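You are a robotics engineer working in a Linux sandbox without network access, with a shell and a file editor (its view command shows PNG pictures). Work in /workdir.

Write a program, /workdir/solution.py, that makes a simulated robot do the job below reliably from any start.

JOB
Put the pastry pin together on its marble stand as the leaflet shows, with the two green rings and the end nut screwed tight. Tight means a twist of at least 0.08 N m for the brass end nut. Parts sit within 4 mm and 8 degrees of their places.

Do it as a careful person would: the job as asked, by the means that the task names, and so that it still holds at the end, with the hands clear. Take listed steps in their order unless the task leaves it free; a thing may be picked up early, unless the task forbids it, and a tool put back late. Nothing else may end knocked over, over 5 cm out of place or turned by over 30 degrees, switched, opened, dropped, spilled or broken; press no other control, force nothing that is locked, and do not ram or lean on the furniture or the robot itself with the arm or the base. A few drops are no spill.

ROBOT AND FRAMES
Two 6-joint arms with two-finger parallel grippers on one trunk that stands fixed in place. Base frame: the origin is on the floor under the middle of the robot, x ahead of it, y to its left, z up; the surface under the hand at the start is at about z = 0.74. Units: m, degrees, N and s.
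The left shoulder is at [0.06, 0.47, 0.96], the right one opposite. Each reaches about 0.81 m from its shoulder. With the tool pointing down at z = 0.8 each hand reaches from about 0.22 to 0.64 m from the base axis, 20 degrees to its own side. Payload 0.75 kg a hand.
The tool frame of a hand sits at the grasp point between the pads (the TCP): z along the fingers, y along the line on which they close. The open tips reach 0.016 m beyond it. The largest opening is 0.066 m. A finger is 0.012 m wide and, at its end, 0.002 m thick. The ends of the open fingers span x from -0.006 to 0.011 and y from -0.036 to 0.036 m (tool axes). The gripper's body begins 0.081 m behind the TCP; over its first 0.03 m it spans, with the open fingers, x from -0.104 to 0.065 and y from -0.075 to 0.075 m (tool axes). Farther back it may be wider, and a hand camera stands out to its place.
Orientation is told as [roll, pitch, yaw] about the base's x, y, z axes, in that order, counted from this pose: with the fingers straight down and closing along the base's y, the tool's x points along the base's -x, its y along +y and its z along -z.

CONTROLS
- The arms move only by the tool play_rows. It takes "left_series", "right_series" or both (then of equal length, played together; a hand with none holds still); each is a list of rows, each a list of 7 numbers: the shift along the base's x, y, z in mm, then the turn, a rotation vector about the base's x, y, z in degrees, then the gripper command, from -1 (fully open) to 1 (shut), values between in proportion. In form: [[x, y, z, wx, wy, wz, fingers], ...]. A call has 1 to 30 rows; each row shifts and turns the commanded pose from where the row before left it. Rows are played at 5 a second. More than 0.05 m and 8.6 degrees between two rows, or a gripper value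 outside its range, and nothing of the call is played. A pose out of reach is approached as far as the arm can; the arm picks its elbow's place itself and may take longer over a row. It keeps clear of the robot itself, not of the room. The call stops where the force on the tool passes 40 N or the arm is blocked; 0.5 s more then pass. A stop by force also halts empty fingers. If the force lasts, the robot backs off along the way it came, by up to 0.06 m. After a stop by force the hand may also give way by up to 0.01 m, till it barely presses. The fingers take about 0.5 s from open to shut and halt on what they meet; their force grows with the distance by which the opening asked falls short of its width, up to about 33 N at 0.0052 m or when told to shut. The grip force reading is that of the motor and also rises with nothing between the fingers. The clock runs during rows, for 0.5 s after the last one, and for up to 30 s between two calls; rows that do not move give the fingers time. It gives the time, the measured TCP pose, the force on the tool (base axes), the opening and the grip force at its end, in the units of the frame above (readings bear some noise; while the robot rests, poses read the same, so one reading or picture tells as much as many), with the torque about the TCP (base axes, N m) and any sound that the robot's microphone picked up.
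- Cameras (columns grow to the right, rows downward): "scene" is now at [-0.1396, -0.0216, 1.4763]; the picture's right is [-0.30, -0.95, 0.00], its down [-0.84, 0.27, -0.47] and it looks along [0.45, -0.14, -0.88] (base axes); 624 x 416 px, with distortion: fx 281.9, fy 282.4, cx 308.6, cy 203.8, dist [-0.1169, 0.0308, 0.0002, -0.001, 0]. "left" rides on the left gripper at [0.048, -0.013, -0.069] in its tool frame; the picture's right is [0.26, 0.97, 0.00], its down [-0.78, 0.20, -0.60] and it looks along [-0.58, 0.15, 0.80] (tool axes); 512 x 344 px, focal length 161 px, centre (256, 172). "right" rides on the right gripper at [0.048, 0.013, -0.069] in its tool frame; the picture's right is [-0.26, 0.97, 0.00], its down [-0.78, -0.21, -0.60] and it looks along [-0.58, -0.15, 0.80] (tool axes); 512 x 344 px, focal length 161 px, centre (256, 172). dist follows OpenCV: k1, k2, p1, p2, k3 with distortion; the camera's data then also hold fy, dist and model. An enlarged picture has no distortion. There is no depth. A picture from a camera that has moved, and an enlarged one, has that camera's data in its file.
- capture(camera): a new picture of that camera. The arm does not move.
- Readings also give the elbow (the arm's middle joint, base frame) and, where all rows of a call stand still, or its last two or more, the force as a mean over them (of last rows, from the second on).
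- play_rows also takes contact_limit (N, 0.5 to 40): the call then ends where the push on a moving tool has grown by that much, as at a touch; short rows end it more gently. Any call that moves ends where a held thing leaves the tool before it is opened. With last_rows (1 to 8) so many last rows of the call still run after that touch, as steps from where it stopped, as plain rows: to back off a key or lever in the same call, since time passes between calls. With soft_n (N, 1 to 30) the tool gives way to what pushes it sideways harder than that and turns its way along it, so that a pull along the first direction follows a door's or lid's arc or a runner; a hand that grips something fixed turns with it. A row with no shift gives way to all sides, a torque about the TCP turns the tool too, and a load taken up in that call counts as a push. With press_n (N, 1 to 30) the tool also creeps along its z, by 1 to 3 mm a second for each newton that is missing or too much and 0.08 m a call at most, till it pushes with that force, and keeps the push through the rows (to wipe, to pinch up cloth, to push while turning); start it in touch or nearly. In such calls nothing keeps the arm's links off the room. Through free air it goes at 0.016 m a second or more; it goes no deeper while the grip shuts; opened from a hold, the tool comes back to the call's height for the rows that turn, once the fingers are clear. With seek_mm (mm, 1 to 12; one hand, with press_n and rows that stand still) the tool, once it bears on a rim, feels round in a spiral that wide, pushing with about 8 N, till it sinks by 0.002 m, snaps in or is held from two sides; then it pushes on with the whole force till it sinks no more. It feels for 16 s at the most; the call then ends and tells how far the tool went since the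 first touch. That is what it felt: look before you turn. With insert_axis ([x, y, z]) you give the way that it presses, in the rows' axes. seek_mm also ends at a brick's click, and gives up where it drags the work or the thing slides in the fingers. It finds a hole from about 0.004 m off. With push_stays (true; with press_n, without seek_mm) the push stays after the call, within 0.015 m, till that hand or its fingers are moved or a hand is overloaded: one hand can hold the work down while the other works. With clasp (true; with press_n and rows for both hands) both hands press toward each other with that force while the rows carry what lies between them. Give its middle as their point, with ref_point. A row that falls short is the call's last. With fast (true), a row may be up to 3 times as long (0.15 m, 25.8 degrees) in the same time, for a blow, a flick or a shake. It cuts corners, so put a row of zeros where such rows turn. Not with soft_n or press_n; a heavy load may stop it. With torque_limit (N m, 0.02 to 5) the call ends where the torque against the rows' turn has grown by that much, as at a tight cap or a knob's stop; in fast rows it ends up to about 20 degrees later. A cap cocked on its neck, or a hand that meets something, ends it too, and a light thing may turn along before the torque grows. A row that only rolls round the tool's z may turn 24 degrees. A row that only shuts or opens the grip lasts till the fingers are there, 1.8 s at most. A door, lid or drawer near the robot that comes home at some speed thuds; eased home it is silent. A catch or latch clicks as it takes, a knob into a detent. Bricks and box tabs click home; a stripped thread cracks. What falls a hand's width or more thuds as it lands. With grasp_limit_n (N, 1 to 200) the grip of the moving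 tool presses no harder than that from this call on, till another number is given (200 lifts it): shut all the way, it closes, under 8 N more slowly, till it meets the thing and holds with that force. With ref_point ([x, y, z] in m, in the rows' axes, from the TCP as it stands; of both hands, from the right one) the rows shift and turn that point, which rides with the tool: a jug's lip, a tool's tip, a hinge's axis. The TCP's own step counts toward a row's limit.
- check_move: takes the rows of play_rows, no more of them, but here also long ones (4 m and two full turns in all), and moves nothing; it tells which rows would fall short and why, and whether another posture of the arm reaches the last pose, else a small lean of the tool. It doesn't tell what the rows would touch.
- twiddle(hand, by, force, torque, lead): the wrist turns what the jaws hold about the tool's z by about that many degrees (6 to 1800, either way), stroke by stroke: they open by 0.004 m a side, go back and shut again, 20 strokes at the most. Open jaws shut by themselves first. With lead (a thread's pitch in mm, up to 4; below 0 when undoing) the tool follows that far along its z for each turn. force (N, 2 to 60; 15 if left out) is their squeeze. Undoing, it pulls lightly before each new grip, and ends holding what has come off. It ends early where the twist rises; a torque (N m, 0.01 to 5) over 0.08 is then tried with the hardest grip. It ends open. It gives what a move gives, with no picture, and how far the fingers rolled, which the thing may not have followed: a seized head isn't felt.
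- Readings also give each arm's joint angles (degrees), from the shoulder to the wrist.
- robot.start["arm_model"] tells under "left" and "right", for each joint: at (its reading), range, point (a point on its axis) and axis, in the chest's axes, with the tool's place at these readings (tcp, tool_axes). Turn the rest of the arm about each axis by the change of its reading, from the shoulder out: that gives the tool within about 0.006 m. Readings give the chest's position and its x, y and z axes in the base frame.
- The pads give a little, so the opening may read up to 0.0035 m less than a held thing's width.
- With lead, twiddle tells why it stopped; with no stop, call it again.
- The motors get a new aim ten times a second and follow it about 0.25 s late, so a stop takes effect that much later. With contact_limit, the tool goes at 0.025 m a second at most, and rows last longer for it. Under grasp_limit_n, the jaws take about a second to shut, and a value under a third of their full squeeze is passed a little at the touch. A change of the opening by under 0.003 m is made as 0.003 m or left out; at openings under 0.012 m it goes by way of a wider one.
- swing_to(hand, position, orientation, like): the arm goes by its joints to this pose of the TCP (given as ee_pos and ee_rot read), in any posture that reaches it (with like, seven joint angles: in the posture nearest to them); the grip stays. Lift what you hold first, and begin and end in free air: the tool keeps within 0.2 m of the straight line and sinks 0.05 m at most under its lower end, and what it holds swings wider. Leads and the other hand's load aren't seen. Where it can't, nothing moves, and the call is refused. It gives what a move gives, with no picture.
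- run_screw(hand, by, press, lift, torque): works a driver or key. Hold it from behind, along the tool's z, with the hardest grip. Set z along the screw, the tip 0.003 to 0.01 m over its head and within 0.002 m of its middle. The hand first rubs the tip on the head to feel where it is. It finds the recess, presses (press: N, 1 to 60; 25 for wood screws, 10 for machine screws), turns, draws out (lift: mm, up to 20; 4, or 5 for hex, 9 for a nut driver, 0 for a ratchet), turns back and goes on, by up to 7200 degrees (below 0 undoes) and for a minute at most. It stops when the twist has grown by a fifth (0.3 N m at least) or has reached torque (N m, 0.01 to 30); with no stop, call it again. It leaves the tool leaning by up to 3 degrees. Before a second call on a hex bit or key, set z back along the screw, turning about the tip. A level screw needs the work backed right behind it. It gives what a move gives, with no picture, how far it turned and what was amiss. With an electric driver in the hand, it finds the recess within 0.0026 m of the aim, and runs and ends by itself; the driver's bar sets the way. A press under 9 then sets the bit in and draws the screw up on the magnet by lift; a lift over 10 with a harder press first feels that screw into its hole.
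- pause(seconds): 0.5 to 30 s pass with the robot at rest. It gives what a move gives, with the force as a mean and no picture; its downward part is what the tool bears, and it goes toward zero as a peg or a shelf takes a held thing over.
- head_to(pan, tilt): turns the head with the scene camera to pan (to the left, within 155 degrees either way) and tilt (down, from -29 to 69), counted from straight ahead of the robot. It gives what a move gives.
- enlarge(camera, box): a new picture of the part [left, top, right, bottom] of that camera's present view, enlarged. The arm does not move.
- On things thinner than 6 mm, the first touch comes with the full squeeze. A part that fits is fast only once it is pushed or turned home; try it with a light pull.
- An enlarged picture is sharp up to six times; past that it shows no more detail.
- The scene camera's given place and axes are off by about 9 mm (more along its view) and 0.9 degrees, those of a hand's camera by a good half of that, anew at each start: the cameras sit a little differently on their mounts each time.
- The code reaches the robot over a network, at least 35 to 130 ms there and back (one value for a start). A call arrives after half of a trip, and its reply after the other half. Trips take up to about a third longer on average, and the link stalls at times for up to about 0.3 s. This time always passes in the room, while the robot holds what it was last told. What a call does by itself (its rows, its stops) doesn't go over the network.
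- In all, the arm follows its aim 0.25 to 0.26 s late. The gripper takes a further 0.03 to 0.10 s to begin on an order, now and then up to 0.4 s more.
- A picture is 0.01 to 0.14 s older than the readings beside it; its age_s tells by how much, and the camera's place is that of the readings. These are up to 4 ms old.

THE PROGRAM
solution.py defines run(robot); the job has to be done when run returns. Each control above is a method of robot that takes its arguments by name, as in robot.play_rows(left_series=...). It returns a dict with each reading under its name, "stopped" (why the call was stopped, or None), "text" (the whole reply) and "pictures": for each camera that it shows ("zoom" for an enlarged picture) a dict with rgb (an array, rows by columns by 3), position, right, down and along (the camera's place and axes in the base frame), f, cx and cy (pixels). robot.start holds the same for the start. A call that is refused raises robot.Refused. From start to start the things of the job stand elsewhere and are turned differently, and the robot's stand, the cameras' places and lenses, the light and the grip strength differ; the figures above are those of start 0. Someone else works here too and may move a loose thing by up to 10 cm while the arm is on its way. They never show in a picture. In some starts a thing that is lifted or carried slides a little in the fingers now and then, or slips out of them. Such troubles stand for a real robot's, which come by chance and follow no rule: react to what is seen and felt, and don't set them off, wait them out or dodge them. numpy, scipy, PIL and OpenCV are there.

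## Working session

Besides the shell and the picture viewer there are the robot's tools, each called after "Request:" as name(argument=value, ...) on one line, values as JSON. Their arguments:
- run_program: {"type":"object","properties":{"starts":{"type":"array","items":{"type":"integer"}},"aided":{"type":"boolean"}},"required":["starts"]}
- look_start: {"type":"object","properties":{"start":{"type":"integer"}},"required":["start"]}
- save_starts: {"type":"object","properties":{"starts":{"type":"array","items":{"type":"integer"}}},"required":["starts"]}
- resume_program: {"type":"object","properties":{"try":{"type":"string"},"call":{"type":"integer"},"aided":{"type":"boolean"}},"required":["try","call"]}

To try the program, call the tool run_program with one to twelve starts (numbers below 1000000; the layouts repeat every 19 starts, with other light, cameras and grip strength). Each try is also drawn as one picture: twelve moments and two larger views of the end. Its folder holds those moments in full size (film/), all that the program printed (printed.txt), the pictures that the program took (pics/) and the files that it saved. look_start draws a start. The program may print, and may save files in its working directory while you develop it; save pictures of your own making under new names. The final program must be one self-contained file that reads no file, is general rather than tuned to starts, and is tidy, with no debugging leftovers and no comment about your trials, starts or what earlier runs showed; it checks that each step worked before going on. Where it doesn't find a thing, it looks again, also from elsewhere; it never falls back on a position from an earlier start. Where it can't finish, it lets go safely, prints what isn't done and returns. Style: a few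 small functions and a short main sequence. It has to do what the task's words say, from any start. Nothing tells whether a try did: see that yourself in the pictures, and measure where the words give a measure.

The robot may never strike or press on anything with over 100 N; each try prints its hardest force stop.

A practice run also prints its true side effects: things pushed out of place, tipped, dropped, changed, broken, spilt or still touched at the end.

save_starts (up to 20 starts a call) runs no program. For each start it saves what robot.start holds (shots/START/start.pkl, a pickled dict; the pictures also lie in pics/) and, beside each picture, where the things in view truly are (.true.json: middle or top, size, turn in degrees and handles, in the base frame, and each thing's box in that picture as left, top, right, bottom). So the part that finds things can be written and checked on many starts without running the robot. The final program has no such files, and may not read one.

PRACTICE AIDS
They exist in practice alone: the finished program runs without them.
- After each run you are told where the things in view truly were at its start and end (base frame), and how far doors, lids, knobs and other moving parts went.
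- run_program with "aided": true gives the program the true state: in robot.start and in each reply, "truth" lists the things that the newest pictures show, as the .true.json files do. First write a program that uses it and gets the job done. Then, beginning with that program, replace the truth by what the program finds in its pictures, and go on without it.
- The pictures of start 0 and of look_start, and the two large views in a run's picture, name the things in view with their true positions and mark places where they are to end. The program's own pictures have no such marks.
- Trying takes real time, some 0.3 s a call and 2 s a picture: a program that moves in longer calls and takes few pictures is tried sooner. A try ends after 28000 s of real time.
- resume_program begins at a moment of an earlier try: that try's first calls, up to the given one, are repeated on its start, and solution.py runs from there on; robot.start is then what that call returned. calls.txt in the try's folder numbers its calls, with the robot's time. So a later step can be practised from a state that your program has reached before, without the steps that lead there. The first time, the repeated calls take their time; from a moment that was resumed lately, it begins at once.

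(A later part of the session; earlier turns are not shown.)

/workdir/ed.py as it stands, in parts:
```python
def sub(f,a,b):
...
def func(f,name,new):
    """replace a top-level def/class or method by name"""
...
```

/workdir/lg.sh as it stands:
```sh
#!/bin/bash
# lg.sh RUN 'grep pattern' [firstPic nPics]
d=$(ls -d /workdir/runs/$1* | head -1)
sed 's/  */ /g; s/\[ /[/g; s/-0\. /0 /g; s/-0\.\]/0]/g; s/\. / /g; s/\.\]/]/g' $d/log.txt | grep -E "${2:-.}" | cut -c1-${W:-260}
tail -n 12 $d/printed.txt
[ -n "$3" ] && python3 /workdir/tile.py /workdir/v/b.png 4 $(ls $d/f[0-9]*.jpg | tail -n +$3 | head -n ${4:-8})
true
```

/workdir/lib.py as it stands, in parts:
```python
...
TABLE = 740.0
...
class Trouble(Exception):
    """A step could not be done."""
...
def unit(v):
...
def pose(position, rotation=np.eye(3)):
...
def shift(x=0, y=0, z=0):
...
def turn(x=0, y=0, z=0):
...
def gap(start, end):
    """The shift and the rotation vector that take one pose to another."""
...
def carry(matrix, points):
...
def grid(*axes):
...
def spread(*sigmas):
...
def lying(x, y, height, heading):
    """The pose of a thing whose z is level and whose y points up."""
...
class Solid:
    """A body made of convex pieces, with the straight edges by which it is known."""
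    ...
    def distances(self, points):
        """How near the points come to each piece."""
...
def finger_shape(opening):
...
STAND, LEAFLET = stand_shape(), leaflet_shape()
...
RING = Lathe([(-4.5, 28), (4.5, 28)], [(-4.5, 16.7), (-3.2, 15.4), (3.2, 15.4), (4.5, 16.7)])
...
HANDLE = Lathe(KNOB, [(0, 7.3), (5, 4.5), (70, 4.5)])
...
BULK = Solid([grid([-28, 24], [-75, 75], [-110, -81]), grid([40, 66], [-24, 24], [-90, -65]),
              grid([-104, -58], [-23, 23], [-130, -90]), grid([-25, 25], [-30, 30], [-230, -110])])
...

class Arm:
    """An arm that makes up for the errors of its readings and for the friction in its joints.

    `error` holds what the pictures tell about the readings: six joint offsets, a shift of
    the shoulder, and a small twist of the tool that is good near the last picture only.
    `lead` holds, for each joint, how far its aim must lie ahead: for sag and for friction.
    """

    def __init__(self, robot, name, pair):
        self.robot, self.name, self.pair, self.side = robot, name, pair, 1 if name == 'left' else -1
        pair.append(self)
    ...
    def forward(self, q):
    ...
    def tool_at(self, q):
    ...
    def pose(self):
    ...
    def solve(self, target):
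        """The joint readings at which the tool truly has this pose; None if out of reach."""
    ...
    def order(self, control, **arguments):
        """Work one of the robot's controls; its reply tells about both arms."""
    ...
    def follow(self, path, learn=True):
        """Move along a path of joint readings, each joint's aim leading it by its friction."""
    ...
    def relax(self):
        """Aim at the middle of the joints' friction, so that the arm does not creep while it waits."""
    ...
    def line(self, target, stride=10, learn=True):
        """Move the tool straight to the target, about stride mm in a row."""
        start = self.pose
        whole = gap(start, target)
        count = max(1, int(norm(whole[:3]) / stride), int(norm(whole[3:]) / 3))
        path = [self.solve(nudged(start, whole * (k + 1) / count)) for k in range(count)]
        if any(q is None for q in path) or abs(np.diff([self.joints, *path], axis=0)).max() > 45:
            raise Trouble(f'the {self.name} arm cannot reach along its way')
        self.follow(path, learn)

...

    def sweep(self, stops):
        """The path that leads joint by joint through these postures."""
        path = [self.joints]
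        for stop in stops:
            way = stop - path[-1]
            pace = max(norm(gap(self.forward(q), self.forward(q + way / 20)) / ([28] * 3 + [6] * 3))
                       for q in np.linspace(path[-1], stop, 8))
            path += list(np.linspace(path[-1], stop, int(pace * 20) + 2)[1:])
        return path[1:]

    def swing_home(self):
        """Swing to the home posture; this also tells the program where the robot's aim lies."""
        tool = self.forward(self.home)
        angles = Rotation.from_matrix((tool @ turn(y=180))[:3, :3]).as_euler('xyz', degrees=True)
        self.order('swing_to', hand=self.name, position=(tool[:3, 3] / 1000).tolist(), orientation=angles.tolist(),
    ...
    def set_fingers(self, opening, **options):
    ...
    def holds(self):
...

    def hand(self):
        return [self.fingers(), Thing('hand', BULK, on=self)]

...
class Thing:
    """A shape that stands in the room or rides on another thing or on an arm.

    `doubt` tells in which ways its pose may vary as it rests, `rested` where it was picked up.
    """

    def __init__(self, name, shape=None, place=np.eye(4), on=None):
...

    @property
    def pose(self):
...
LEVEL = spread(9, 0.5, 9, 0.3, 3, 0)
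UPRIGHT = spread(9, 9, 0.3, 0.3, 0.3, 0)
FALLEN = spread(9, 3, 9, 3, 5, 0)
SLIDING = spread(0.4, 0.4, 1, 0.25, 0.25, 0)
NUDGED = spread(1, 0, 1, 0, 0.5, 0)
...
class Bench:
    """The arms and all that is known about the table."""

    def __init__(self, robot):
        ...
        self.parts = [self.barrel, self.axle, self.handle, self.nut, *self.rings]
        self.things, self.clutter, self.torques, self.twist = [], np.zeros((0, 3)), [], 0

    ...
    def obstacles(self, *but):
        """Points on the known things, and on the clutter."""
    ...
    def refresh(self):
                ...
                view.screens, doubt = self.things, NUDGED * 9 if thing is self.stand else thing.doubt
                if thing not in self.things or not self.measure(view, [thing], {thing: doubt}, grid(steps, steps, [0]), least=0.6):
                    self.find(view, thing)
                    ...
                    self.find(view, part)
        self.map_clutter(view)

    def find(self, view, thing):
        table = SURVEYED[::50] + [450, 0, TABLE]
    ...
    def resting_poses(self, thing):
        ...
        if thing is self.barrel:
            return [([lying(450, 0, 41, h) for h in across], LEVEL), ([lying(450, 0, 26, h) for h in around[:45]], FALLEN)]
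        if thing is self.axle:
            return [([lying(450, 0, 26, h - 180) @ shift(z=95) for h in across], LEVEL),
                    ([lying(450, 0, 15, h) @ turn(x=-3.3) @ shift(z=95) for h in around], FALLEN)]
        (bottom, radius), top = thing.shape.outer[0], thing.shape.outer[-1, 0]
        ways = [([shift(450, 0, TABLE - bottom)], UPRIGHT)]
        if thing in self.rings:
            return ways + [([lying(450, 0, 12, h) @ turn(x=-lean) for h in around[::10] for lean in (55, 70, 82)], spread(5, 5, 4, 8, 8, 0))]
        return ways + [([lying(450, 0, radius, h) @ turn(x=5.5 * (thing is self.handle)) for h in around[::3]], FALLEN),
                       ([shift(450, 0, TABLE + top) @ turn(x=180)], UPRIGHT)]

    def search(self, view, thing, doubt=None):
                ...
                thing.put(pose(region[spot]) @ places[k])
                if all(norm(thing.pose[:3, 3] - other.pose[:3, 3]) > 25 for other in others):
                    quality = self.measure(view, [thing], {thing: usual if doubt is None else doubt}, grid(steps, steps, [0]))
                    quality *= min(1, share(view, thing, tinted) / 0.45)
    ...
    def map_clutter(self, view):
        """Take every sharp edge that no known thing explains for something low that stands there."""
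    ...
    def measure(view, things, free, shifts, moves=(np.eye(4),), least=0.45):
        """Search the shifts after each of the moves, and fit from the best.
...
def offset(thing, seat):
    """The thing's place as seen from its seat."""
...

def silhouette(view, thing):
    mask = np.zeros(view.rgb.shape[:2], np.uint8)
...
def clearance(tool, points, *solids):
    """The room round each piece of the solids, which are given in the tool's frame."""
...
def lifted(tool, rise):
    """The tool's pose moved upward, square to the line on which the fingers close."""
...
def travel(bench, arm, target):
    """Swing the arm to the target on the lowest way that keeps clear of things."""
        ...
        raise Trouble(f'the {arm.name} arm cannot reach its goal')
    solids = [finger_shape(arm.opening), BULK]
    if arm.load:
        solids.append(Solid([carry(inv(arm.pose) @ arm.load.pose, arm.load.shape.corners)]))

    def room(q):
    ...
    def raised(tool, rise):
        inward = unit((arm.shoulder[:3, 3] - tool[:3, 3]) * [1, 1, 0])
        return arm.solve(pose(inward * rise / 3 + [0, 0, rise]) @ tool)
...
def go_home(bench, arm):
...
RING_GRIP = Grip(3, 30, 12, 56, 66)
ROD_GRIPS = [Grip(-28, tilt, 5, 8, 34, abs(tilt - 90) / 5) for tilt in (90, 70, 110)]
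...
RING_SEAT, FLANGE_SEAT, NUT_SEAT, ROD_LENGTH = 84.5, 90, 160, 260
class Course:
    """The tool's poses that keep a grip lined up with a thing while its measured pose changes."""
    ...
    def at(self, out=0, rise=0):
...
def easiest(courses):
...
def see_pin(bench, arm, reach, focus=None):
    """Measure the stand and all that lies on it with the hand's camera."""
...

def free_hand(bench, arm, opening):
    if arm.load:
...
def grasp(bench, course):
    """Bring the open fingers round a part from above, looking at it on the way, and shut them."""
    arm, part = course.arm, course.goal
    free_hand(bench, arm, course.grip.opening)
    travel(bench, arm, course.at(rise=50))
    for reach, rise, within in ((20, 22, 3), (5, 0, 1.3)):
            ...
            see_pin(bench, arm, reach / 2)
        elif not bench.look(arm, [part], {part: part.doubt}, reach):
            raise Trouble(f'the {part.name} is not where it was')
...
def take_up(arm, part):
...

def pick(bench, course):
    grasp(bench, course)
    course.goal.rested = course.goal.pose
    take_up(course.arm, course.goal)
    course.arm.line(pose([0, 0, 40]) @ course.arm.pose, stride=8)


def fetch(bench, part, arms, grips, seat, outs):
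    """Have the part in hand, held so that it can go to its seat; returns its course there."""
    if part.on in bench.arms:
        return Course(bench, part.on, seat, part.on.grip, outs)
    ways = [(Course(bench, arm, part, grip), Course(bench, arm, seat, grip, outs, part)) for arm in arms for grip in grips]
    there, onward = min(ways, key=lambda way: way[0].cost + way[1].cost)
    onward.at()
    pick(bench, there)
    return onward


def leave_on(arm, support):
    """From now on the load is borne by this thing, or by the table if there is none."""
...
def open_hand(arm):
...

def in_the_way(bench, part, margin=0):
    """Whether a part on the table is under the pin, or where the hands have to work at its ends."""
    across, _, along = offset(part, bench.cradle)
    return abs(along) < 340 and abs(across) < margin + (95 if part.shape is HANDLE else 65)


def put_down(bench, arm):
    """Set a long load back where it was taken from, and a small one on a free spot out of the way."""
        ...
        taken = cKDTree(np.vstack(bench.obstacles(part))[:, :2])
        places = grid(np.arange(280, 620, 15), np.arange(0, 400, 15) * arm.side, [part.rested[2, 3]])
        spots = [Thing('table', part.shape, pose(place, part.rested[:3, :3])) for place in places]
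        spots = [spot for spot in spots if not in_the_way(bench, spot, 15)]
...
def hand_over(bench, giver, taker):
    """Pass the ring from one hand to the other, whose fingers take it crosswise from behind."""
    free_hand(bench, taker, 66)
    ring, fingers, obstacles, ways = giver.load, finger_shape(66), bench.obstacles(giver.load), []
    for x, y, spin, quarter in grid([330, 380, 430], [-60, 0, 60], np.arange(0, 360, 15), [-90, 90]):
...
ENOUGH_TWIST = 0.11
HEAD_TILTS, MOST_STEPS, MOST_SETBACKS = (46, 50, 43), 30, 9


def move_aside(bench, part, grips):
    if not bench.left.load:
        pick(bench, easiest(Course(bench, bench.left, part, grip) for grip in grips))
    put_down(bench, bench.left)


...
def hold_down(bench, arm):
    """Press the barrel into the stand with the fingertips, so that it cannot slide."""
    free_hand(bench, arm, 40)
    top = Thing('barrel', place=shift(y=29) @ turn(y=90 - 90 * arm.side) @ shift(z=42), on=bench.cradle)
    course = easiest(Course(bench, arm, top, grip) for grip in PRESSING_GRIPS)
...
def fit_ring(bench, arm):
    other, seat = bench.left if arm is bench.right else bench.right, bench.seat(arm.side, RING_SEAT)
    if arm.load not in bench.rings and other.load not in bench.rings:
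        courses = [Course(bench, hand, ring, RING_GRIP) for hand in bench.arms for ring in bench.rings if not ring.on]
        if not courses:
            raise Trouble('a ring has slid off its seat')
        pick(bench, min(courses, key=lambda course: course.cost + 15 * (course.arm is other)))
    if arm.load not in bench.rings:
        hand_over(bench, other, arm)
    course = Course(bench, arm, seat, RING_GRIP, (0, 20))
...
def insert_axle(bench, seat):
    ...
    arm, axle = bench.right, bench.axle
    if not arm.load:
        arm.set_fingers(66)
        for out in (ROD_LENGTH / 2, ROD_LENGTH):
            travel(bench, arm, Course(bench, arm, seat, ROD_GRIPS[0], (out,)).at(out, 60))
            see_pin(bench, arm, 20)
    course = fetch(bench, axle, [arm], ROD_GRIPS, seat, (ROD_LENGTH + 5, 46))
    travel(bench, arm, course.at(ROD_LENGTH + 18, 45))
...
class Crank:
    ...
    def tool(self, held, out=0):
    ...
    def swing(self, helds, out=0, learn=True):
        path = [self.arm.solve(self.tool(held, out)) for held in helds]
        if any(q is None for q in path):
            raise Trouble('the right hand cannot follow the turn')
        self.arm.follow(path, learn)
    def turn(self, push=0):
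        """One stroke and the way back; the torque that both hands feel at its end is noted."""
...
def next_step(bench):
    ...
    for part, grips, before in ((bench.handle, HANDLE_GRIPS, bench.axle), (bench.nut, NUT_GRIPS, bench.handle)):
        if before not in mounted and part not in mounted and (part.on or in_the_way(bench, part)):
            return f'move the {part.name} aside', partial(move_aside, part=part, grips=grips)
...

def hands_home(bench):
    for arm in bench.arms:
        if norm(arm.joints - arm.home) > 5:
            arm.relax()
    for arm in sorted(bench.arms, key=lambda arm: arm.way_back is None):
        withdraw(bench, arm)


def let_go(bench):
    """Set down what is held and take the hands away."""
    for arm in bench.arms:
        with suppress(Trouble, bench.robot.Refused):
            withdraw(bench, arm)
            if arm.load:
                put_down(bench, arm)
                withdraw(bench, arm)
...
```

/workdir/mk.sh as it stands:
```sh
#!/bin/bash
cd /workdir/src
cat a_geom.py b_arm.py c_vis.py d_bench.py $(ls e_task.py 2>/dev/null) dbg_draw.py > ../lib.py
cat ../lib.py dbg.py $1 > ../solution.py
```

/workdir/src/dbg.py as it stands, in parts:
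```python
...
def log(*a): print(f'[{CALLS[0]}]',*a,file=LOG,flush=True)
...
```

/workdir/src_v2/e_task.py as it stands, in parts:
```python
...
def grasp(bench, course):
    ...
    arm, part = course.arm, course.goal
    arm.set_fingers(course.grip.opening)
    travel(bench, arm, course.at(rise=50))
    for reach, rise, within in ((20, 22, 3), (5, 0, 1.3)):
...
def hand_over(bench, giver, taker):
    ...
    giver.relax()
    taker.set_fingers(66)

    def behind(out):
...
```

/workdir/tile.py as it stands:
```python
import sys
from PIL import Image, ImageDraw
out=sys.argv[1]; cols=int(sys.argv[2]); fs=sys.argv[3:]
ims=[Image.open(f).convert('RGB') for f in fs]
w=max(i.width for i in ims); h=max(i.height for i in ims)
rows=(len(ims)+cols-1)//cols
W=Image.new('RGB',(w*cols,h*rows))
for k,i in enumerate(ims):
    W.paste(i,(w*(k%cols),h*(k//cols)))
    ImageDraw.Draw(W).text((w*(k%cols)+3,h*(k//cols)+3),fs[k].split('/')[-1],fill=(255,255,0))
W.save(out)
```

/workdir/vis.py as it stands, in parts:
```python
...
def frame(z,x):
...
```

```bash
cd /workdir; for s in 122 127 100; do echo "=== $s"; W=210 ./lg.sh 050_start$s 'TROUBLE|STEP|search|TRUE|COURSE|SOUND' | sed -n '/DROP/,$p' | grep -v "^While\|^Not done" | sed 's/ < run.*//; s/ real.*//; s/| axle.*//; s/; the commanded pose.*@/ @/' | head -36; done
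```

```text
=== 122
[84] STEP DROP barrel [411 -15 815]
[86] TROUBLE dropped on purpose @ follow < travel < lay_barrel
[90] TROUBLE the right arm was stopped: stopped in row 8 (right hand): the held thing left the tool @ play < follow < follow < travel < go_home < withdraw
[99] search scene stand True [469.84 -16.68 739.99] [-0.47 0.88 0 ]
[99] search scene barrel True [403.81 -133.74 765.91] [0.12 0.99 0 ]
[100] TRUE [0.469, -0.029, 0.762] 117.0 | barrel [112 -26 -74] t90 | green [-38 -46 121] t0 | green [187 -46 -165] t0 
[100] STEP lay the barrel on the stand
[100] COURSE right stand cost 1.2 spin 60 pen 0
[101] COURSE right barrel cost 1.2 spin 120 pen 0
[129] TRUE [0.469, -0.029, 0.762] 117.0 | barrel [0 0 1] t90 | green [-38 -46 121] t0 | green [187 -46 -165] t0 
[129] STEP fit the left ring
[130] COURSE left green ring cost 2.3 spin 280 pen 0
[138] COURSE left pin cost 3.1 spin 290 pen 0
[141] COURSE right barrel cost 1.5 spin 270 pen 0.0
[176] TRUE [0.469, -0.029, 0.762] 117.0 | barrel [0 0 1] t90 | green [0 -1 86] t90 | green [187 -46 -165] t0 
[176] STEP fit the right ring
[177] COURSE right green ring cost 0.8 spin 210 pen 0
[187] COURSE right pin cost 26.7 spin 290 pen 0
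[189] COURSE left barrel cost 1.2 spin 280 pen 0.0
[209] TROUBLE the green ring has not gone onto its seat @ check_seated < check_seated < fit_ring
[217] SOUND ['heard: thud, thud']
[217] TROUBLE the right arm was stopped: stopped in row 6 (right hand): the held thing left the tool @ play < follow < follow < travel < go_home < withdraw
[226] search scene green ring False [320.45 -455.51 1011.42] [-0.52 0 0.86]
[227] search left green ring True [459.12 25.04 744.5 ] [0 0 1]
[229] TRUE [0.469, -0.029, 0.762] 117.0 | barrel [0 0 2] t90 | green [0 -1 86] t90 | green [311 -786 -324] t0 
[229] STEP fit the right ring
[230] COURSE left green ring cost 67.3 spin 300 pen 0
[233] TROUBLE the green ring is not where it was @ grasp < pick < fit_ring
[242] search scene green ring False [459.12 25.04 744.5 ] [0 0 1]
[243] search left green ring True [457.91 25.02 744.51] [0 0 1]
[245] TRUE [0.469, -0.03, 0.762] 117.0 | barrel [0 0 -8] t90 | green [0 -1 77] t90 | green [311 -786 -323] t0 
[245] STEP fit the right ring
[246] COURSE left green ring cost 58.1 spin 290 pen 0
[249] TROUBLE the green ring is not where it was @ grasp < pick < fit_ring
[258] search scene stand True [466.62 -27.32 740.02] [-0.52 0.86 0 ]
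[258] search scene green ring True [379.51 36.29 744.5 ] [0 0 1]
=== 127
[109] STEP DROP green ring [535 101 820]
[111] TROUBLE dropped on purpose @ follow < travel < fit_ring
[121] search scene green ring True [540.67 96.51 744.49] [0 0 1]
[123] TRUE [0.568, -0.005, 0.762] 99.0 | barrel [0 0 -4] t90 | green [14 -46 102] t0 | green [114 -46 -197] t0 
[123] STEP fit the left ring
[124] COURSE left green ring cost 12.6 spin 300 pen 0
[134] COURSE left pin cost 1.8 spin 270 pen 0
[135] TROUBLE the left arm was stopped: stopped in row 30 (left hand): the held thing left the tool @ play < follow < follow < travel < fit_ring
[145] search scene green ring True [521.52 93.81 744.48] [0 0 1]
[147] TRUE no stand
[147] STEP fit the left ring
[148] COURSE left green ring cost 12.2 spin 280 pen 0
[160] TROUBLE the left arm was stopped: stopped in row 7 (left hand): the force on the tool passed its limit at 40 N (the readings are from after the stop) @ play < f
[170] TRUE [0.568, -0.005, 0.762] 99.0 | barrel [0 0 -6] t90 | green [26 -46 103] t180 | green [114 -46 -197] t0 
[170] STEP fit the left ring
[171] COURSE left green ring cost 11.8 spin 280 pen 0
[176] TROUBLE the green ring is not where it was @ grasp < pick < fit_ring
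[186] TRUE [0.568, -0.005, 0.762] 99.0 | barrel [0 0 -6] t90 | green [19 -46 102] t180 | green [114 -46 -197] t0 
[186] STEP fit the left ring
[187] COURSE left green ring cost 11.7 spin 280 pen 0
[196] TROUBLE the left hand has not got the green ring @ shut < grasp < pick < fit_ring
[206] search scene stand True [586.11 -8.15 740 ] [0.06 1 0 ]
[206] search scene axle True [412.75 -123.5 766.02] [-0.13 -0.99 0 ]
[206] search scene green ring True [604.47 83.79 744.5 ] [0 0 1]
[208] TRUE [0.581, -0.01, 0.762] 85.0 | barrel [-1 0 -6] t90 | green [-13 -46 93] t180 | green [77 -46 -214] t0 
[208] STEP fit the left ring
[209] COURSE left green ring cost 18.1 spin 290 pen 0
[218] COURSE left pin cost 1.9 spin 260 pen 0
[219] TROUBLE the left arm was stopped: stopped in row 19 (left hand): the held thing left the tool @ play < follow < follow < travel < fit_ring
[229] search scene green ring True [595.92 86.62 744.49] [0 0 1]
[230] search scene barrel True [591.01 -20.88 780.98] [-0.07 1 0 ]
[231] TRUE [0.581, -0.01, 0.762] 85.0 | barrel [12 9 -12] t99 | green [-4 -46 96] t180 | green [77 -46 -214] t0 
[231] STEP lay the barrel on the stand
[231] COURSE right stand cost 1.8 spin 240 pen 0
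[232] COURSE right barrel cost 40.9 spin 240 pen 0
[235] TROUBLE the barrel is not where it was @ grasp < pick < fetch < lay_barrel
=== 100
[112] STEP DROP green ring [257 -113 809]
[113] SOUND ['heard: thud']
[114] TROUBLE dropped on purpose @ follow < travel < hand_over < fit_ring
[124] search scene green ring False [257.21 -113.68 809.71] [0.42 -0.6 0.68]
[125] search left green ring False [257.21 -113.68 809.71] [0.42 -0.6 0.68]
[126] search right green ring True [482.3 -55.27 744.49] [0 0 1]
[128] TRUE [0.468, 0.091, 0.762] 85.0 | barrel [1 0 0] t90 | green [-30 -46 -143] t0 | green [374 -740 -306] t180 
[128] STEP fit the left ring
[129] COURSE right green ring cost 7.8 spin 20 pen 0
[132] TROUBLE the green ring is not where it was @ grasp < pick < fit_ring
[141] search scene green ring True [390.22 -59 744.49] [0 0 1]
[141] search scene green ring False [482.3 -55.27 744.49] [0 0 1]
[142] search left green ring False [482.3 -55.27 744.49] [0 0 1]
[143] search right green ring False [482.3 -55.27 744.49] [0 0 1]
[143] TROUBLE the green ring is not found @ find < refresh
[147] search scene green ring False [482.3 -55.27 744.49] [0 0 1]
[148] search left green ring False [482.3 -55.27 744.49] [0 0 1]
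[149] search right green ring False [482.3 -55.27 744.49] [0 0 1]
[149] TROUBLE the green ring is not found @ find < refresh
[153] search scene green ring False [482.3 -55.27 744.49] [0 0 1]
[154] search left green ring False [482.3 -55.27 744.49] [0 0 1]
[155] search right green ring False [482.3 -55.27 744.49] [0 0 1]
[155] TROUBLE the green ring is not found @ find < refresh
[159] search scene green ring False [482.3 -55.27 744.49] [0 0 1]
[160] search left green ring False [482.3 -55.27 744.49] [0 0 1]
[161] search right green ring False [482.3 -55.27 744.49] [0 0 1]
[161] TROUBLE the green ring is not found @ find < refresh
[165] search scene green ring False [482.3 -55.27 744.49] [0 0 1]
[166] search left green ring False [482.3 -55.27 744.49] [0 0 1]
[167] search right green ring True [367.07 -68.74 752.39] [0.14 0.6 0.79]
[169] TRUE [0.468, 0.091, 0.762] 85.0 | barrel [1 0 0] t90 | green [53 -46 -147] t0 | green [374 -740 -306] t180 
[169] STEP fit the left ring
[170] COURSE left green ring cost 2.5 spin 220 pen 0
[173] TROUBLE the green ring is not where it was @ grasp < pick < fit_ring
[182] search scene green ring False [367.07 -68.74 752.39] [0.14 0.6 0.79]
[183] search left green ring False [367.07 -68.74 752.39] [0.14 0.6 0.79]
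```

```bash
cd /workdir; for d in runs/*/; do n=$(grep -c "left the tool" $d/raw.txt 2>/dev/null); [ "${n:-0}" != 0 ] && { echo -n "$(basename $d): "; grep "left the tool" $d/raw.txt | grep -o "time_s: [0-9.]*\|stopped in row [0-9]* ([a-z]* hand)\|heard: [a-z, ]*" | tr '\n' ' '; grep -h "TROUBLE.*left the tool" $d/log.txt | sed 's/.*@//; s/ < run.*//' | tr '\n' ';'; echo; }; done | cut -c1-260; ls runs | sed 's/.*start//' | sort -n | uniq | tr '\n' ' '
```

```text
033_start13: time_s: 138.7 stopped in row 6 (left hand)  play < follow < travel < put_down < move_aside;
036_start26: time_s: 357.1 heard: thud  stopped in row 21 (left hand) time_s: 1321.2 stopped in row 23 (left hand)  play < follow < travel < go_home < withdraw < hands_home; play < follow < swing < turn < cturn < fit_nut;
045_start25: time_s: 697.4 stopped in row 10 (left hand)  play < follow < travel < go_home < withdraw < hands_home;
049_start23: time_s: 1354.3 stopped in row 1 (left hand) 
050_start122: time_s: 191.8 stopped in row 8 (right hand) time_s: 415.7 heard: thud, thud  stopped in row 6 (right hand)  play < follow < follow < travel < go_home < withdraw; play < follow < follow < travel < go_home < withdraw;
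050_start127: time_s: 269.9 stopped in row 30 (left hand) time_s: 410.1 stopped in row 19 (left hand)  play < follow < follow < travel < fit_ring; play < follow < follow < travel < fit_ring;
0 2 3 6 7 8 10 12 13 17 19 20 21 22 23 24 25 26 27 28 29 30 31 32 33 34 35 36 37 39 43 51 58 100 103 110 116 122 127 
```

```bash
cd /workdir; for s in 110 103 116; do echo "=== $s"; W=250 ./lg.sh 050_start$s 'TROUBLE|STEP|search|TRUE|COURSE' | sed -n '/DROP/,$p' | grep -v "^While\|^Not done" | sed 's/ < run.*//; s/ real.*//; s/| barrel.*| loose/| loose/; s/; the commanded pose.*@/ @/' | grep -A9 "DROP \(end\|loose\)" | head -32; done
```

```text
=== 110
[393] STEP DROP end nut [438 264 798]
[395] TROUBLE dropped on purpose @ follow < travel < line_up < start_nut < fit_nut
[412] search scene end nut True [503.67 293.32 758 ] [0 0 -1]
[414] TRUE [0.513, 0.069, 0.762] 92.0 | loose [0 -2 126] t90 | brass [20 -37 221] t90
[414] STEP screw the nut tight
[415] COURSE right axle cost 1.4 spin 260 pen 0
[428] COURSE left rod cost 4.1 spin 270 pen 0
[429] COURSE left end nut cost inf spin 0 pen 0
[429] TROUBLE the left hand cannot reach the end nut @ at < at < grasp < pick < fetch < start_nut
[442] TRUE [0.513, 0.069, 0.762] 92.0 | loose [0 -2 126] t90 | brass [20 -37 221] t90
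=== 103
[59] STEP DROP loose handle [363 281 797]
[61] TROUBLE dropped on purpose @ follow < travel < put_down < move_aside
[70] search scene loose handle True [363.87 240.92 758.95] [0.06 -0.99 -0.09]
[71] TRUE [0.458, -0.037, 0.762] 105.0 | loose [29 -34 261] t96 | brass [75 -41 349] t0
[71] STEP move the loose handle aside
[72] COURSE left loose handle cost 16.3 spin 260 pen 15
[80] COURSE left table cost 16.1 spin 250 pen 15
[93] TRUE [0.458, -0.037, 0.762] 105.0 | loose [58 -34 424] t96 | brass [75 -41 349] t0
[93] STEP lay the barrel on the stand
[93] COURSE right stand cost 1.1 spin 60 pen 0
--
[362] STEP DROP end nut [275 242 803]
[364] TROUBLE dropped on purpose @ follow < travel < line_up < start_nut < fit_nut
[381] search scene end nut False [274.95 242.1 802.15] [0.19 0.4 0.9 ]
[382] search left end nut True [474.15 316.69 740.01] [0 0 1]
[384] TRUE no stand
[384] STEP screw the nut tight
[385] COURSE right axle cost 1.4 spin 260 pen 0
[398] COURSE left rod cost 1.8 spin 280 pen 0
[399] COURSE left end nut cost 14.2 spin 70 pen 0
[401] TROUBLE the end nut is not where it was @ grasp < pick < fetch < start_nut < fit_nut
=== 116
[59] STEP DROP loose handle [261 161 764]
[61] TROUBLE dropped on purpose @ follow < travel < put_down < move_aside
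[71] search scene loose handle True [490.69 -67.4 758.81] [-0.09 -1 -0.02]
[72] TRUE [0.457, -0.104, 0.762] 86.0 | loose [-290 -755 -251] t180 | brass [-3 -41 107] t0
[72] STEP move the loose handle aside
[73] COURSE left loose handle cost inf spin 0 pen 0
[73] TROUBLE the left hand cannot reach the loose handle @ at < at < grasp < pick < move_aside
[78] TRUE [0.457, -0.104, 0.762] 86.0 | loose [-290 -755 -251] t180 | brass [-3 -41 107] t0
[78] STEP move the loose handle aside
[79] COURSE left loose handle cost inf spin 0 pen 0
--
[94] STEP DROP end nut [413 52 764]
[96] TROUBLE dropped on purpose @ follow < travel < put_down < move_aside
[106] search scene loose handle True [490.72 -67.42 758.7 ] [-0.09 -1 -0.02]
[106] search scene end nut True [412.02 51.25 740 ] [0 0 1]
[107] TRUE [0.457, -0.104, 0.762] 86.0 | loose [-290 -755 -251] t180 | brass [43 -41 148] t0
[107] STEP move the loose handle aside
[108] COURSE left loose handle cost inf spin 0 pen 0
[108] TROUBLE the left hand cannot reach the loose handle @ at < at < grasp < pick < move_aside
[113] TRUE [0.457, -0.104, 0.762] 86.0 | loose [-290 -755 -251] t180 | brass [43 -41 148] t0
[113] STEP move the loose handle aside
```

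```bash
cd /workdir; cat > e_tmp.py <<'E'
from ed import *
func('b','sweep','''
    def sweep(self, stops):
        """The path through these postures; the tool's point goes straight wherever the joints can follow."""
        path = [self.joints]
        for stop in stops:
            way = stop - path[-1]
            pace = max(norm(gap(self.forward(q), self.forward(q + way / 20)) / ([28] * 3 + [6] * 3))
                       for q in np.linspace(path[-1], stop, 8))
            even = np.linspace(path[-1], stop, int(pace * 20) + 2)
            points = np.linspace(self.tool_at(path[-1])[:3, 3], self.tool_at(stop)[:3, 3], len(even))
            straight = [self.solve(pose(point, self.tool_at(q)[:3, :3])) for point, q in zip(points, even)]
            path += list(straight if smooth(straight, 12) else even)[1:]
        return path[1:]
''')
sub('b',"        if any(q is None for q in path) or abs(np.diff([self.joints, *path], axis=0)).max() > 45:\n","        if not smooth([self.joints, *path], 45):\n")
sub('b',"\n\nclass Arm:",'''

def smooth(path, most):
    """Whether all postures of the path exist, and no joint turns by more than this from one to the next."""
    return all(q is not None for q in path) and abs(np.diff(path, axis=0)).max() < most


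class Arm:''')
sub('e',"        if any(q is None for q in path):\n            raise Trouble('the right hand cannot follow","        if not smooth([self.arm.joints, *path], 45):\n            raise Trouble('the right hand cannot follow")
sub('b',"    def hand(self):\n",'''    def burden(self):
        """The room that the load takes up, in the tool's frame."""
        return Solid([carry(inv(self.pose) @ self.load.pose, self.load.shape.corners)])

    def hand(self):
''')
sub('d','''    solids = [finger_shape(arm.opening), BULK]
    if arm.load:
        solids.append(Solid([carry(inv(arm.pose) @ arm.load.pose, arm.load.shape.corners)]))
''','''    solids = [finger_shape(arm.opening), BULK] + ([arm.burden()] if arm.load else [])
''')
sub('d',"inward = unit((arm.shoulder[:3, 3] - tool[:3, 3]) * [1, 1, 0])","inward = unit(([380, 280 * arm.side, 0] - tool[:3, 3]) * [1, 1, 0])")
# resting poses
sub('d','''            return [([lying(450, 0, 41, h) for h in across], LEVEL), ([lying(450, 0, 26, h) for h in around[:45]], FALLEN)]
''','''            return [([lying(450, 0, 41, h) for h in across], LEVEL),
                    ([lying(450, 0, 26, h) for h in around[:45]], FALLEN),
                    ([lying(450, 0, 54, h) @ turn(x=lean) for h in across for lean in (-10, 0, 10)], ASKEW)]
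''')
sub('d',"        (bottom, radius), top = thing.shape.outer[0], thing.shape.outer[-1, 0]\n","        bottom, radius = thing.shape.outer[0]\n")
sub('d','''            return ways + [([lying(450, 0, 12, h) @ turn(x=-lean) for h in around[::10] for lean in (55, 70, 82)], spread(5, 5, 4, 8, 8, 0))]
        return ways + [([lying(450, 0, radius, h) @ turn(x=5.5 * (thing is self.handle)) for h in around[::3]], FALLEN),
                       ([shift(450, 0, TABLE + top) @ turn(x=180)], UPRIGHT)]
''','''            return ways + [([lying(450, 0, 12, h) @ turn(x=-lean) for h in around[::10] for lean in (55, 70, 82)], ASKEW)]
        return ways + [([lying(450, 0, radius, h) @ turn(x=5.5 * (thing is self.handle)) for h in around[::3]], FALLEN)]
''')
sub('d',"SLIDING = spread","ASKEW = spread(6, 6, 5, 7, 7, 0)\nSLIDING = spread")
sub('d',"                if all(norm(thing.pose[:3, 3] - other.pose[:3, 3]) > 25 for other in others):\n","                if not any(overlap(thing, other) for other in others):\n")
sub('d',"def silhouette(view",'''def overlap(thing, other):
    if other.shape is STAND:
        return STAND.distances(carry(inv(other.pose) @ thing.pose, thing.shape.cloud)).min() < -4
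    return norm(offset(thing, other)) < (45 if thing.shape is other.shape else 25)


def silhouette(view''')
sub('d',"        self.map_clutter(view)\n","        self.map_clutter(view)\n        self.corner = np.min([self.corner] + [part.pose[:2, 3] for part in self.parts], axis=0)\n")
sub('d',"self.things, self.clutter, self.torques, self.twist = [], np.zeros((0, 3)), [], 0","self.things, self.clutter, self.corner = [], np.zeros((0, 3)), np.array([450, 0])\n        self.torques, self.twist = [], 0")
sub('d','''    """The arms and all that is known about the table."""''','''    """The arms and all that is known about the table; it reaches at least to `corner`, at the near right."""''')
# handling
func('e','free_hand','')
sub('e',"    free_hand(bench, arm, course.grip.opening)\n","    arm.set_fingers(course.grip.opening)\n")
sub('e',"    free_hand(bench, taker, 66)\n","    taker.set_fingers(66)\n")
sub('e',"    free_hand(bench, arm, 40)\n","    arm.set_fingers(40)\n")
func('e','pick','''
def pick(bench, course):
    """Grip a part and lift it, first drawing it aside if something overhangs it."""
    arm, part = course.arm, course.goal
    grasp(bench, course)
    part.rested = part.pose
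    take_up(arm, part)
    start, load, points = arm.pose, arm.burden(), bench.obstacles(part)[0]

    def room(aside):
        way = [pose([*aside * share, rise]) @ start for share, rise in ((0.5, 6), (1, 11), (1, 25), (1, 40))]
        return min(6, *[clearance(tool, points, load).min() for tool in way])

    aside = max(sorted(grid(*[range(-60, 61, 15)] * 2), key=norm), key=room)
    for rise in (11, 40) if aside.any() else (40,):
        arm.line(pose([*aside, rise]) @ start, stride=8)
''')
func('e','fetch','''
def fetch(bench, part, arms, grips, seat, outs):
    """Pick the part up, held so that it can go to its seat; returns its course there."""
    ways = [(Course(bench, arm, part, grip), Course(bench, arm, seat, grip, outs, part)) for arm in arms for grip in grips]
    there, onward = min(ways, key=lambda way: way[0].cost + way[1].cost)
    onward.at()
    pick(bench, there)
    return onward
''')
func('e','withdraw','''
def back_off(arm):
    """Draw a load back that is not yet borne by the pin, and let go of all else."""
    if arm.load and not arm.holds():
        leave_on(arm, None)
    if arm.command == 1 and not arm.load:
        open_hand(arm)
    target, arm.way_back = arm.way_back, None
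    if target is not None:
        arm.line(target, stride=6, learn=False)


def withdraw(bench, arm):
    """Bring the hand home empty."""
    back_off(arm)
    if arm.load:
        put_down(bench, arm)
    if arm.pose[2, 3] < TABLE + 90 and arm.solve(lifted(arm.pose, 50)) is not None:
        arm.line(lifted(arm.pose, 50))
    go_home(bench, arm)
''')
func('e','in_the_way','''
def in_the_way(bench, part, margin=0):
    """Whether a part on the table is under the pin, or where the hands have to work at its ends."""
    across, _, along = offset(part, bench.cradle)
    return abs(along) < (120 if part.shape is RING else 340) and abs(across) < margin + (95 if part.shape is HANDLE else 65)
''')
sub('e',"        places = grid(np.arange(280, 620, 15), np.arange(0, 400, 15) * arm.side, [part.rested[2, 3]])\n",
"        sideways = np.arange(0, 400 if arm is bench.left else -bench.corner[1], 15) * arm.side\n        places = grid(np.arange(bench.corner[0] + 10, 620, 15), sideways, [part.rested[2, 3]])\n")
func('e','move_aside','''
def move_aside(bench, part, grips):
    pick(bench, easiest(Course(bench, bench.left, part, grip) for grip in grips))
    put_down(bench, bench.left)
''')
sub('e','''    if arm.load not in bench.rings and other.load not in bench.rings:
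        courses = [Course(bench, hand, ring, RING_GRIP) for hand in bench.arms for ring in bench.rings if not ring.on]
        if not courses:
            raise Trouble('a ring has slid off its seat')
        pick(bench, min(courses, key=lambda course: course.cost + 15 * (course.arm is other)))
    if arm.load not in bench.rings:
''','''    courses = [Course(bench, hand, ring, RING_GRIP) for hand in bench.arms for ring in bench.rings if not ring.on]
    if not courses:
        raise Trouble('a ring has slid off its seat')
    pick(bench, min(courses, key=lambda course: course.cost + 15 * (course.arm is other)))
    if other.load:
''')
sub('e','''    if not arm.load:
        arm.set_fingers(66)
        for out in (ROD_LENGTH / 2, ROD_LENGTH):
            travel(bench, arm, Course(bench, arm, seat, ROD_GRIPS[0], (out,)).at(out, 60))
            see_pin(bench, arm, 20)
''','''    arm.set_fingers(66)
    for out in (ROD_LENGTH / 2, ROD_LENGTH):
        travel(bench, arm, Course(bench, arm, seat, ROD_GRIPS[0], (out,)).at(out, 60))
        see_pin(bench, arm, 20)
''')
sub('e',"part not in mounted and (part.on or in_the_way(bench, part)):","part not in mounted and in_the_way(bench, part):")
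func('e','hands_home','''
def hands_home(bench):
    """A hand that steadies the pin stays until the other has backed off, and leaves before a load is set down."""
    for arm in bench.arms:
        if norm(arm.joints - arm.home) > 5:
            arm.relax()
    for arm in sorted(bench.arms, key=lambda arm: arm.way_back is None):
        back_off(arm)
    for arm in sorted(bench.arms, key=lambda arm: arm.load is not None):
        withdraw(bench, arm)
''')
func('e','let_go','''
def let_go(bench):
    """Set down what is held and take the hands away, as far as that can be done."""
    for arm in bench.arms * 2:
        with suppress(Trouble, bench.robot.Refused):
            withdraw(bench, arm)
''')
E
python3 e_tmp.py; sed -i 's/for share, rise in ((0.5, 6)/for k, rise in ((0.5, 6)/; s/\*aside \* share, rise/*aside * k, rise/' src/e_task.py; ./mk.sh x_0.py; python3 -m pyflakes lib.py 2>&1 | head; sed -n '/^def put_down/,/^def hand_over/p' src/e_task.py
```

```text
python3.13: No module named pyflakes
def put_down(bench, arm):
    """Set a long load back where it was taken from, and a small one on a free spot out of the way."""
    part = arm.load
    spots = [Thing('table', part.shape, part.rested)]
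    if part not in (bench.barrel, bench.axle):
        taken = cKDTree(np.vstack(bench.obstacles(part))[:, :2])
        sideways = np.arange(0, 400 if arm is bench.left else -bench.corner[1], 15) * arm.side
        places = grid(np.arange(bench.corner[0] + 10, 620, 15), sideways, [part.rested[2, 3]])
        spots = [Thing('table', part.shape, pose(place, part.rested[:3, :3])) for place in places]
        spots = [spot for spot in spots if not in_the_way(bench, spot, 15)]
        spots.sort(key=lambda spot: -taken.query(carry(spot.pose, part.shape.cloud)[:, :2])[0].min().clip(0, 45)
                   + norm(spot.pose[:3, 3] - part.rested[:3, 3]) / 20)
    course = easiest(Course(bench, arm, spot, arm.grip) for spot in spots[:8])
    travel(bench, arm, course.at(rise=40))
    arm.settle(course.at(rise=5), within=2, stride=6)
    arm.line(course.at(rise=-1.5), stride=2, learn=False)
    leave_on(arm, None)
    open_hand(arm)


def hand_over(bench, giver, taker):
```

```bash
cd /workdir; cat > e_tmp.py <<'E'
from ed import *
sub('e','''    arm, part = course.arm, course.goal
    arm.set_fingers(course.grip.opening)
''','''    arm, part = course.arm, course.goal
    doubt, part.doubt = part.doubt, None
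    arm.set_fingers(course.grip.opening)
''')
sub('e',"{part: part.doubt}, reach)","{part: doubt}, reach)")
sub('d',"if thing not in self.things or not self.measure(view","if doubt is None or not self.measure(view")
sub('c',"    `doubt` tells in which ways its pose may vary as it rests, `rested` where it was picked up.","    `doubt` tells in which ways its pose may vary as it rests; it is None while the thing has to be\n    searched for. `rested` is where it was picked up.")
sub('e',"(46, 50, 43), 30, 9","(46, 50, 43), 36, 12")
E
python3 e_tmp.py; cat > src/x_drop.py <<'E'
DONE=[]; _follow=Arm.follow; NAMES=['barrel','green ring','axle','loose handle','end nut']
PICK={}
def follow(s,path,learn=True):
    key=PICK.setdefault('k',round(s.robot.start['left_ee_pos'][0]*1e4))
    if s.load and s.load.name not in DONE and sys._getframe(1).f_code.co_name=='travel' and sys._getframe(2).f_code.co_name in('line_up','lay_barrel'):
        if key%6==5:
            DONE.append(s.load.name); _follow(s,path,learn); raise Trouble('held on purpose')
        if s.load.name==NAMES[key%6]:
            DONE.append(s.load.name); _follow(s,path[:max(1,int(len(path)*(0.4+0.1*(key//6%7))))],False)
            log('STEP DROP',s.load.name,s.load.pose[:3,3].round())
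            s.order('play_rows',**{s.name+'_series':[[0]*6+[-1.0]]*3+[[0,0,20,0,0,0,-1.0]]*3+[[0]*6+[1.0]]*3})
            s.sent,s.aim_known=s.forward(s.joints),False
            raise Trouble('dropped on purpose')
    _follow(s,path,learn)
Arm.follow=follow
E
./mk.sh x_drop.py; python3 - <<'E'
import pickle
for m in range(6):
  print(m,end=': ')
  for s in range(100,139):
    k=round(pickle.load(open(f'/workdir/shots/{s}/start.pkl','rb'))['left_ee_pos'][0]*1e4)
    if k%6==m: print(s,f'L{s%19}',k//6%7,end=' | ')
  print()
E
```

```text
0: 110 L15 1 | 115 L1 5 | 118 L4 0 | 120 L6 2 | 122 L8 6 | 123 L9 2 | 125 L11 3 | 131 L17 0 | 133 L0 4 | 137 L4 0 | 
1: 102 L7 0 | 105 L10 0 | 113 L18 5 | 119 L5 5 | 127 L13 6 | 128 L14 5 | 129 L15 0 | 136 L3 6 | 
2: 103 L8 4 | 104 L9 2 | 114 L0 1 | 116 L2 5 | 124 L10 1 | 132 L18 6 | 
3: 108 L13 4 | 111 L16 1 | 112 L17 0 | 138 L5 1 | 
4: 100 L5 1 | 101 L6 5 | 107 L12 5 | 109 L14 1 | 117 L3 1 | 121 L7 1 | 126 L12 0 | 135 L2 3 | 
5: 106 L11 3 | 130 L16 0 | 134 L1 1 | 
```

```bash
cd /workdir && cat mk.sh && cat x_drop.py 2>/dev/null || cat src/x_drop.py; wc -l src/*.py solution.py
```

```text
#!/bin/bash
cd /workdir/src
cat a_geom.py b_arm.py c_vis.py d_bench.py $(ls e_task.py 2>/dev/null) dbg_draw.py > ../lib.py
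cat ../lib.py dbg.py $1 > ../solution.py
DONE=[]; _follow=Arm.follow; NAMES=['barrel','green ring','axle','loose handle','end nut']
PICK={}
def follow(s,path,learn=True):
    key=PICK.setdefault('k',round(s.robot.start['left_ee_pos'][0]*1e4))
    if s.load and s.load.name not in DONE and sys._getframe(1).f_code.co_name=='travel' and sys._getframe(2).f_code.co_name in('line_up','lay_barrel'):
        if key%6==5:
            DONE.append(s.load.name); _follow(s,path,learn); raise Trouble('held on purpose')
        if s.load.name==NAMES[key%6]:
            DONE.append(s.load.name); _follow(s,path[:max(1,int(len(path)*(0.4+0.1*(key//6%7))))],False)
            log('STEP DROP',s.load.name,s.load.pose[:3,3].round())
            s.order('play_rows',**{s.name+'_series':[[0]*6+[-1.0]]*3+[[0,0,20,0,0,0,-1.0]]*3+[[0]*6+[1.0]]*3})
            s.sent,s.aim_known=s.forward(s.joints),False
            raise Trouble('dropped on purpose')
    _follow(s,path,learn)
Arm.follow=follow
   202 src/a_geom.py
   209 src/b_arm.py
   155 src/c_vis.py
   377 src/d_bench.py
   134 src/dbg.py
    13 src/dbg_draw.py
   537 src/e_task.py
     1 src/x_0.py
    25 src/x_a.py
    22 src/x_cal.py
    27 src/x_collect.py
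    15 src/x_drop.py
    19 src/x_e.py
    18 src/x_fric.py
    11 src/x_p.py
  1642 solution.py
  3407 total
```

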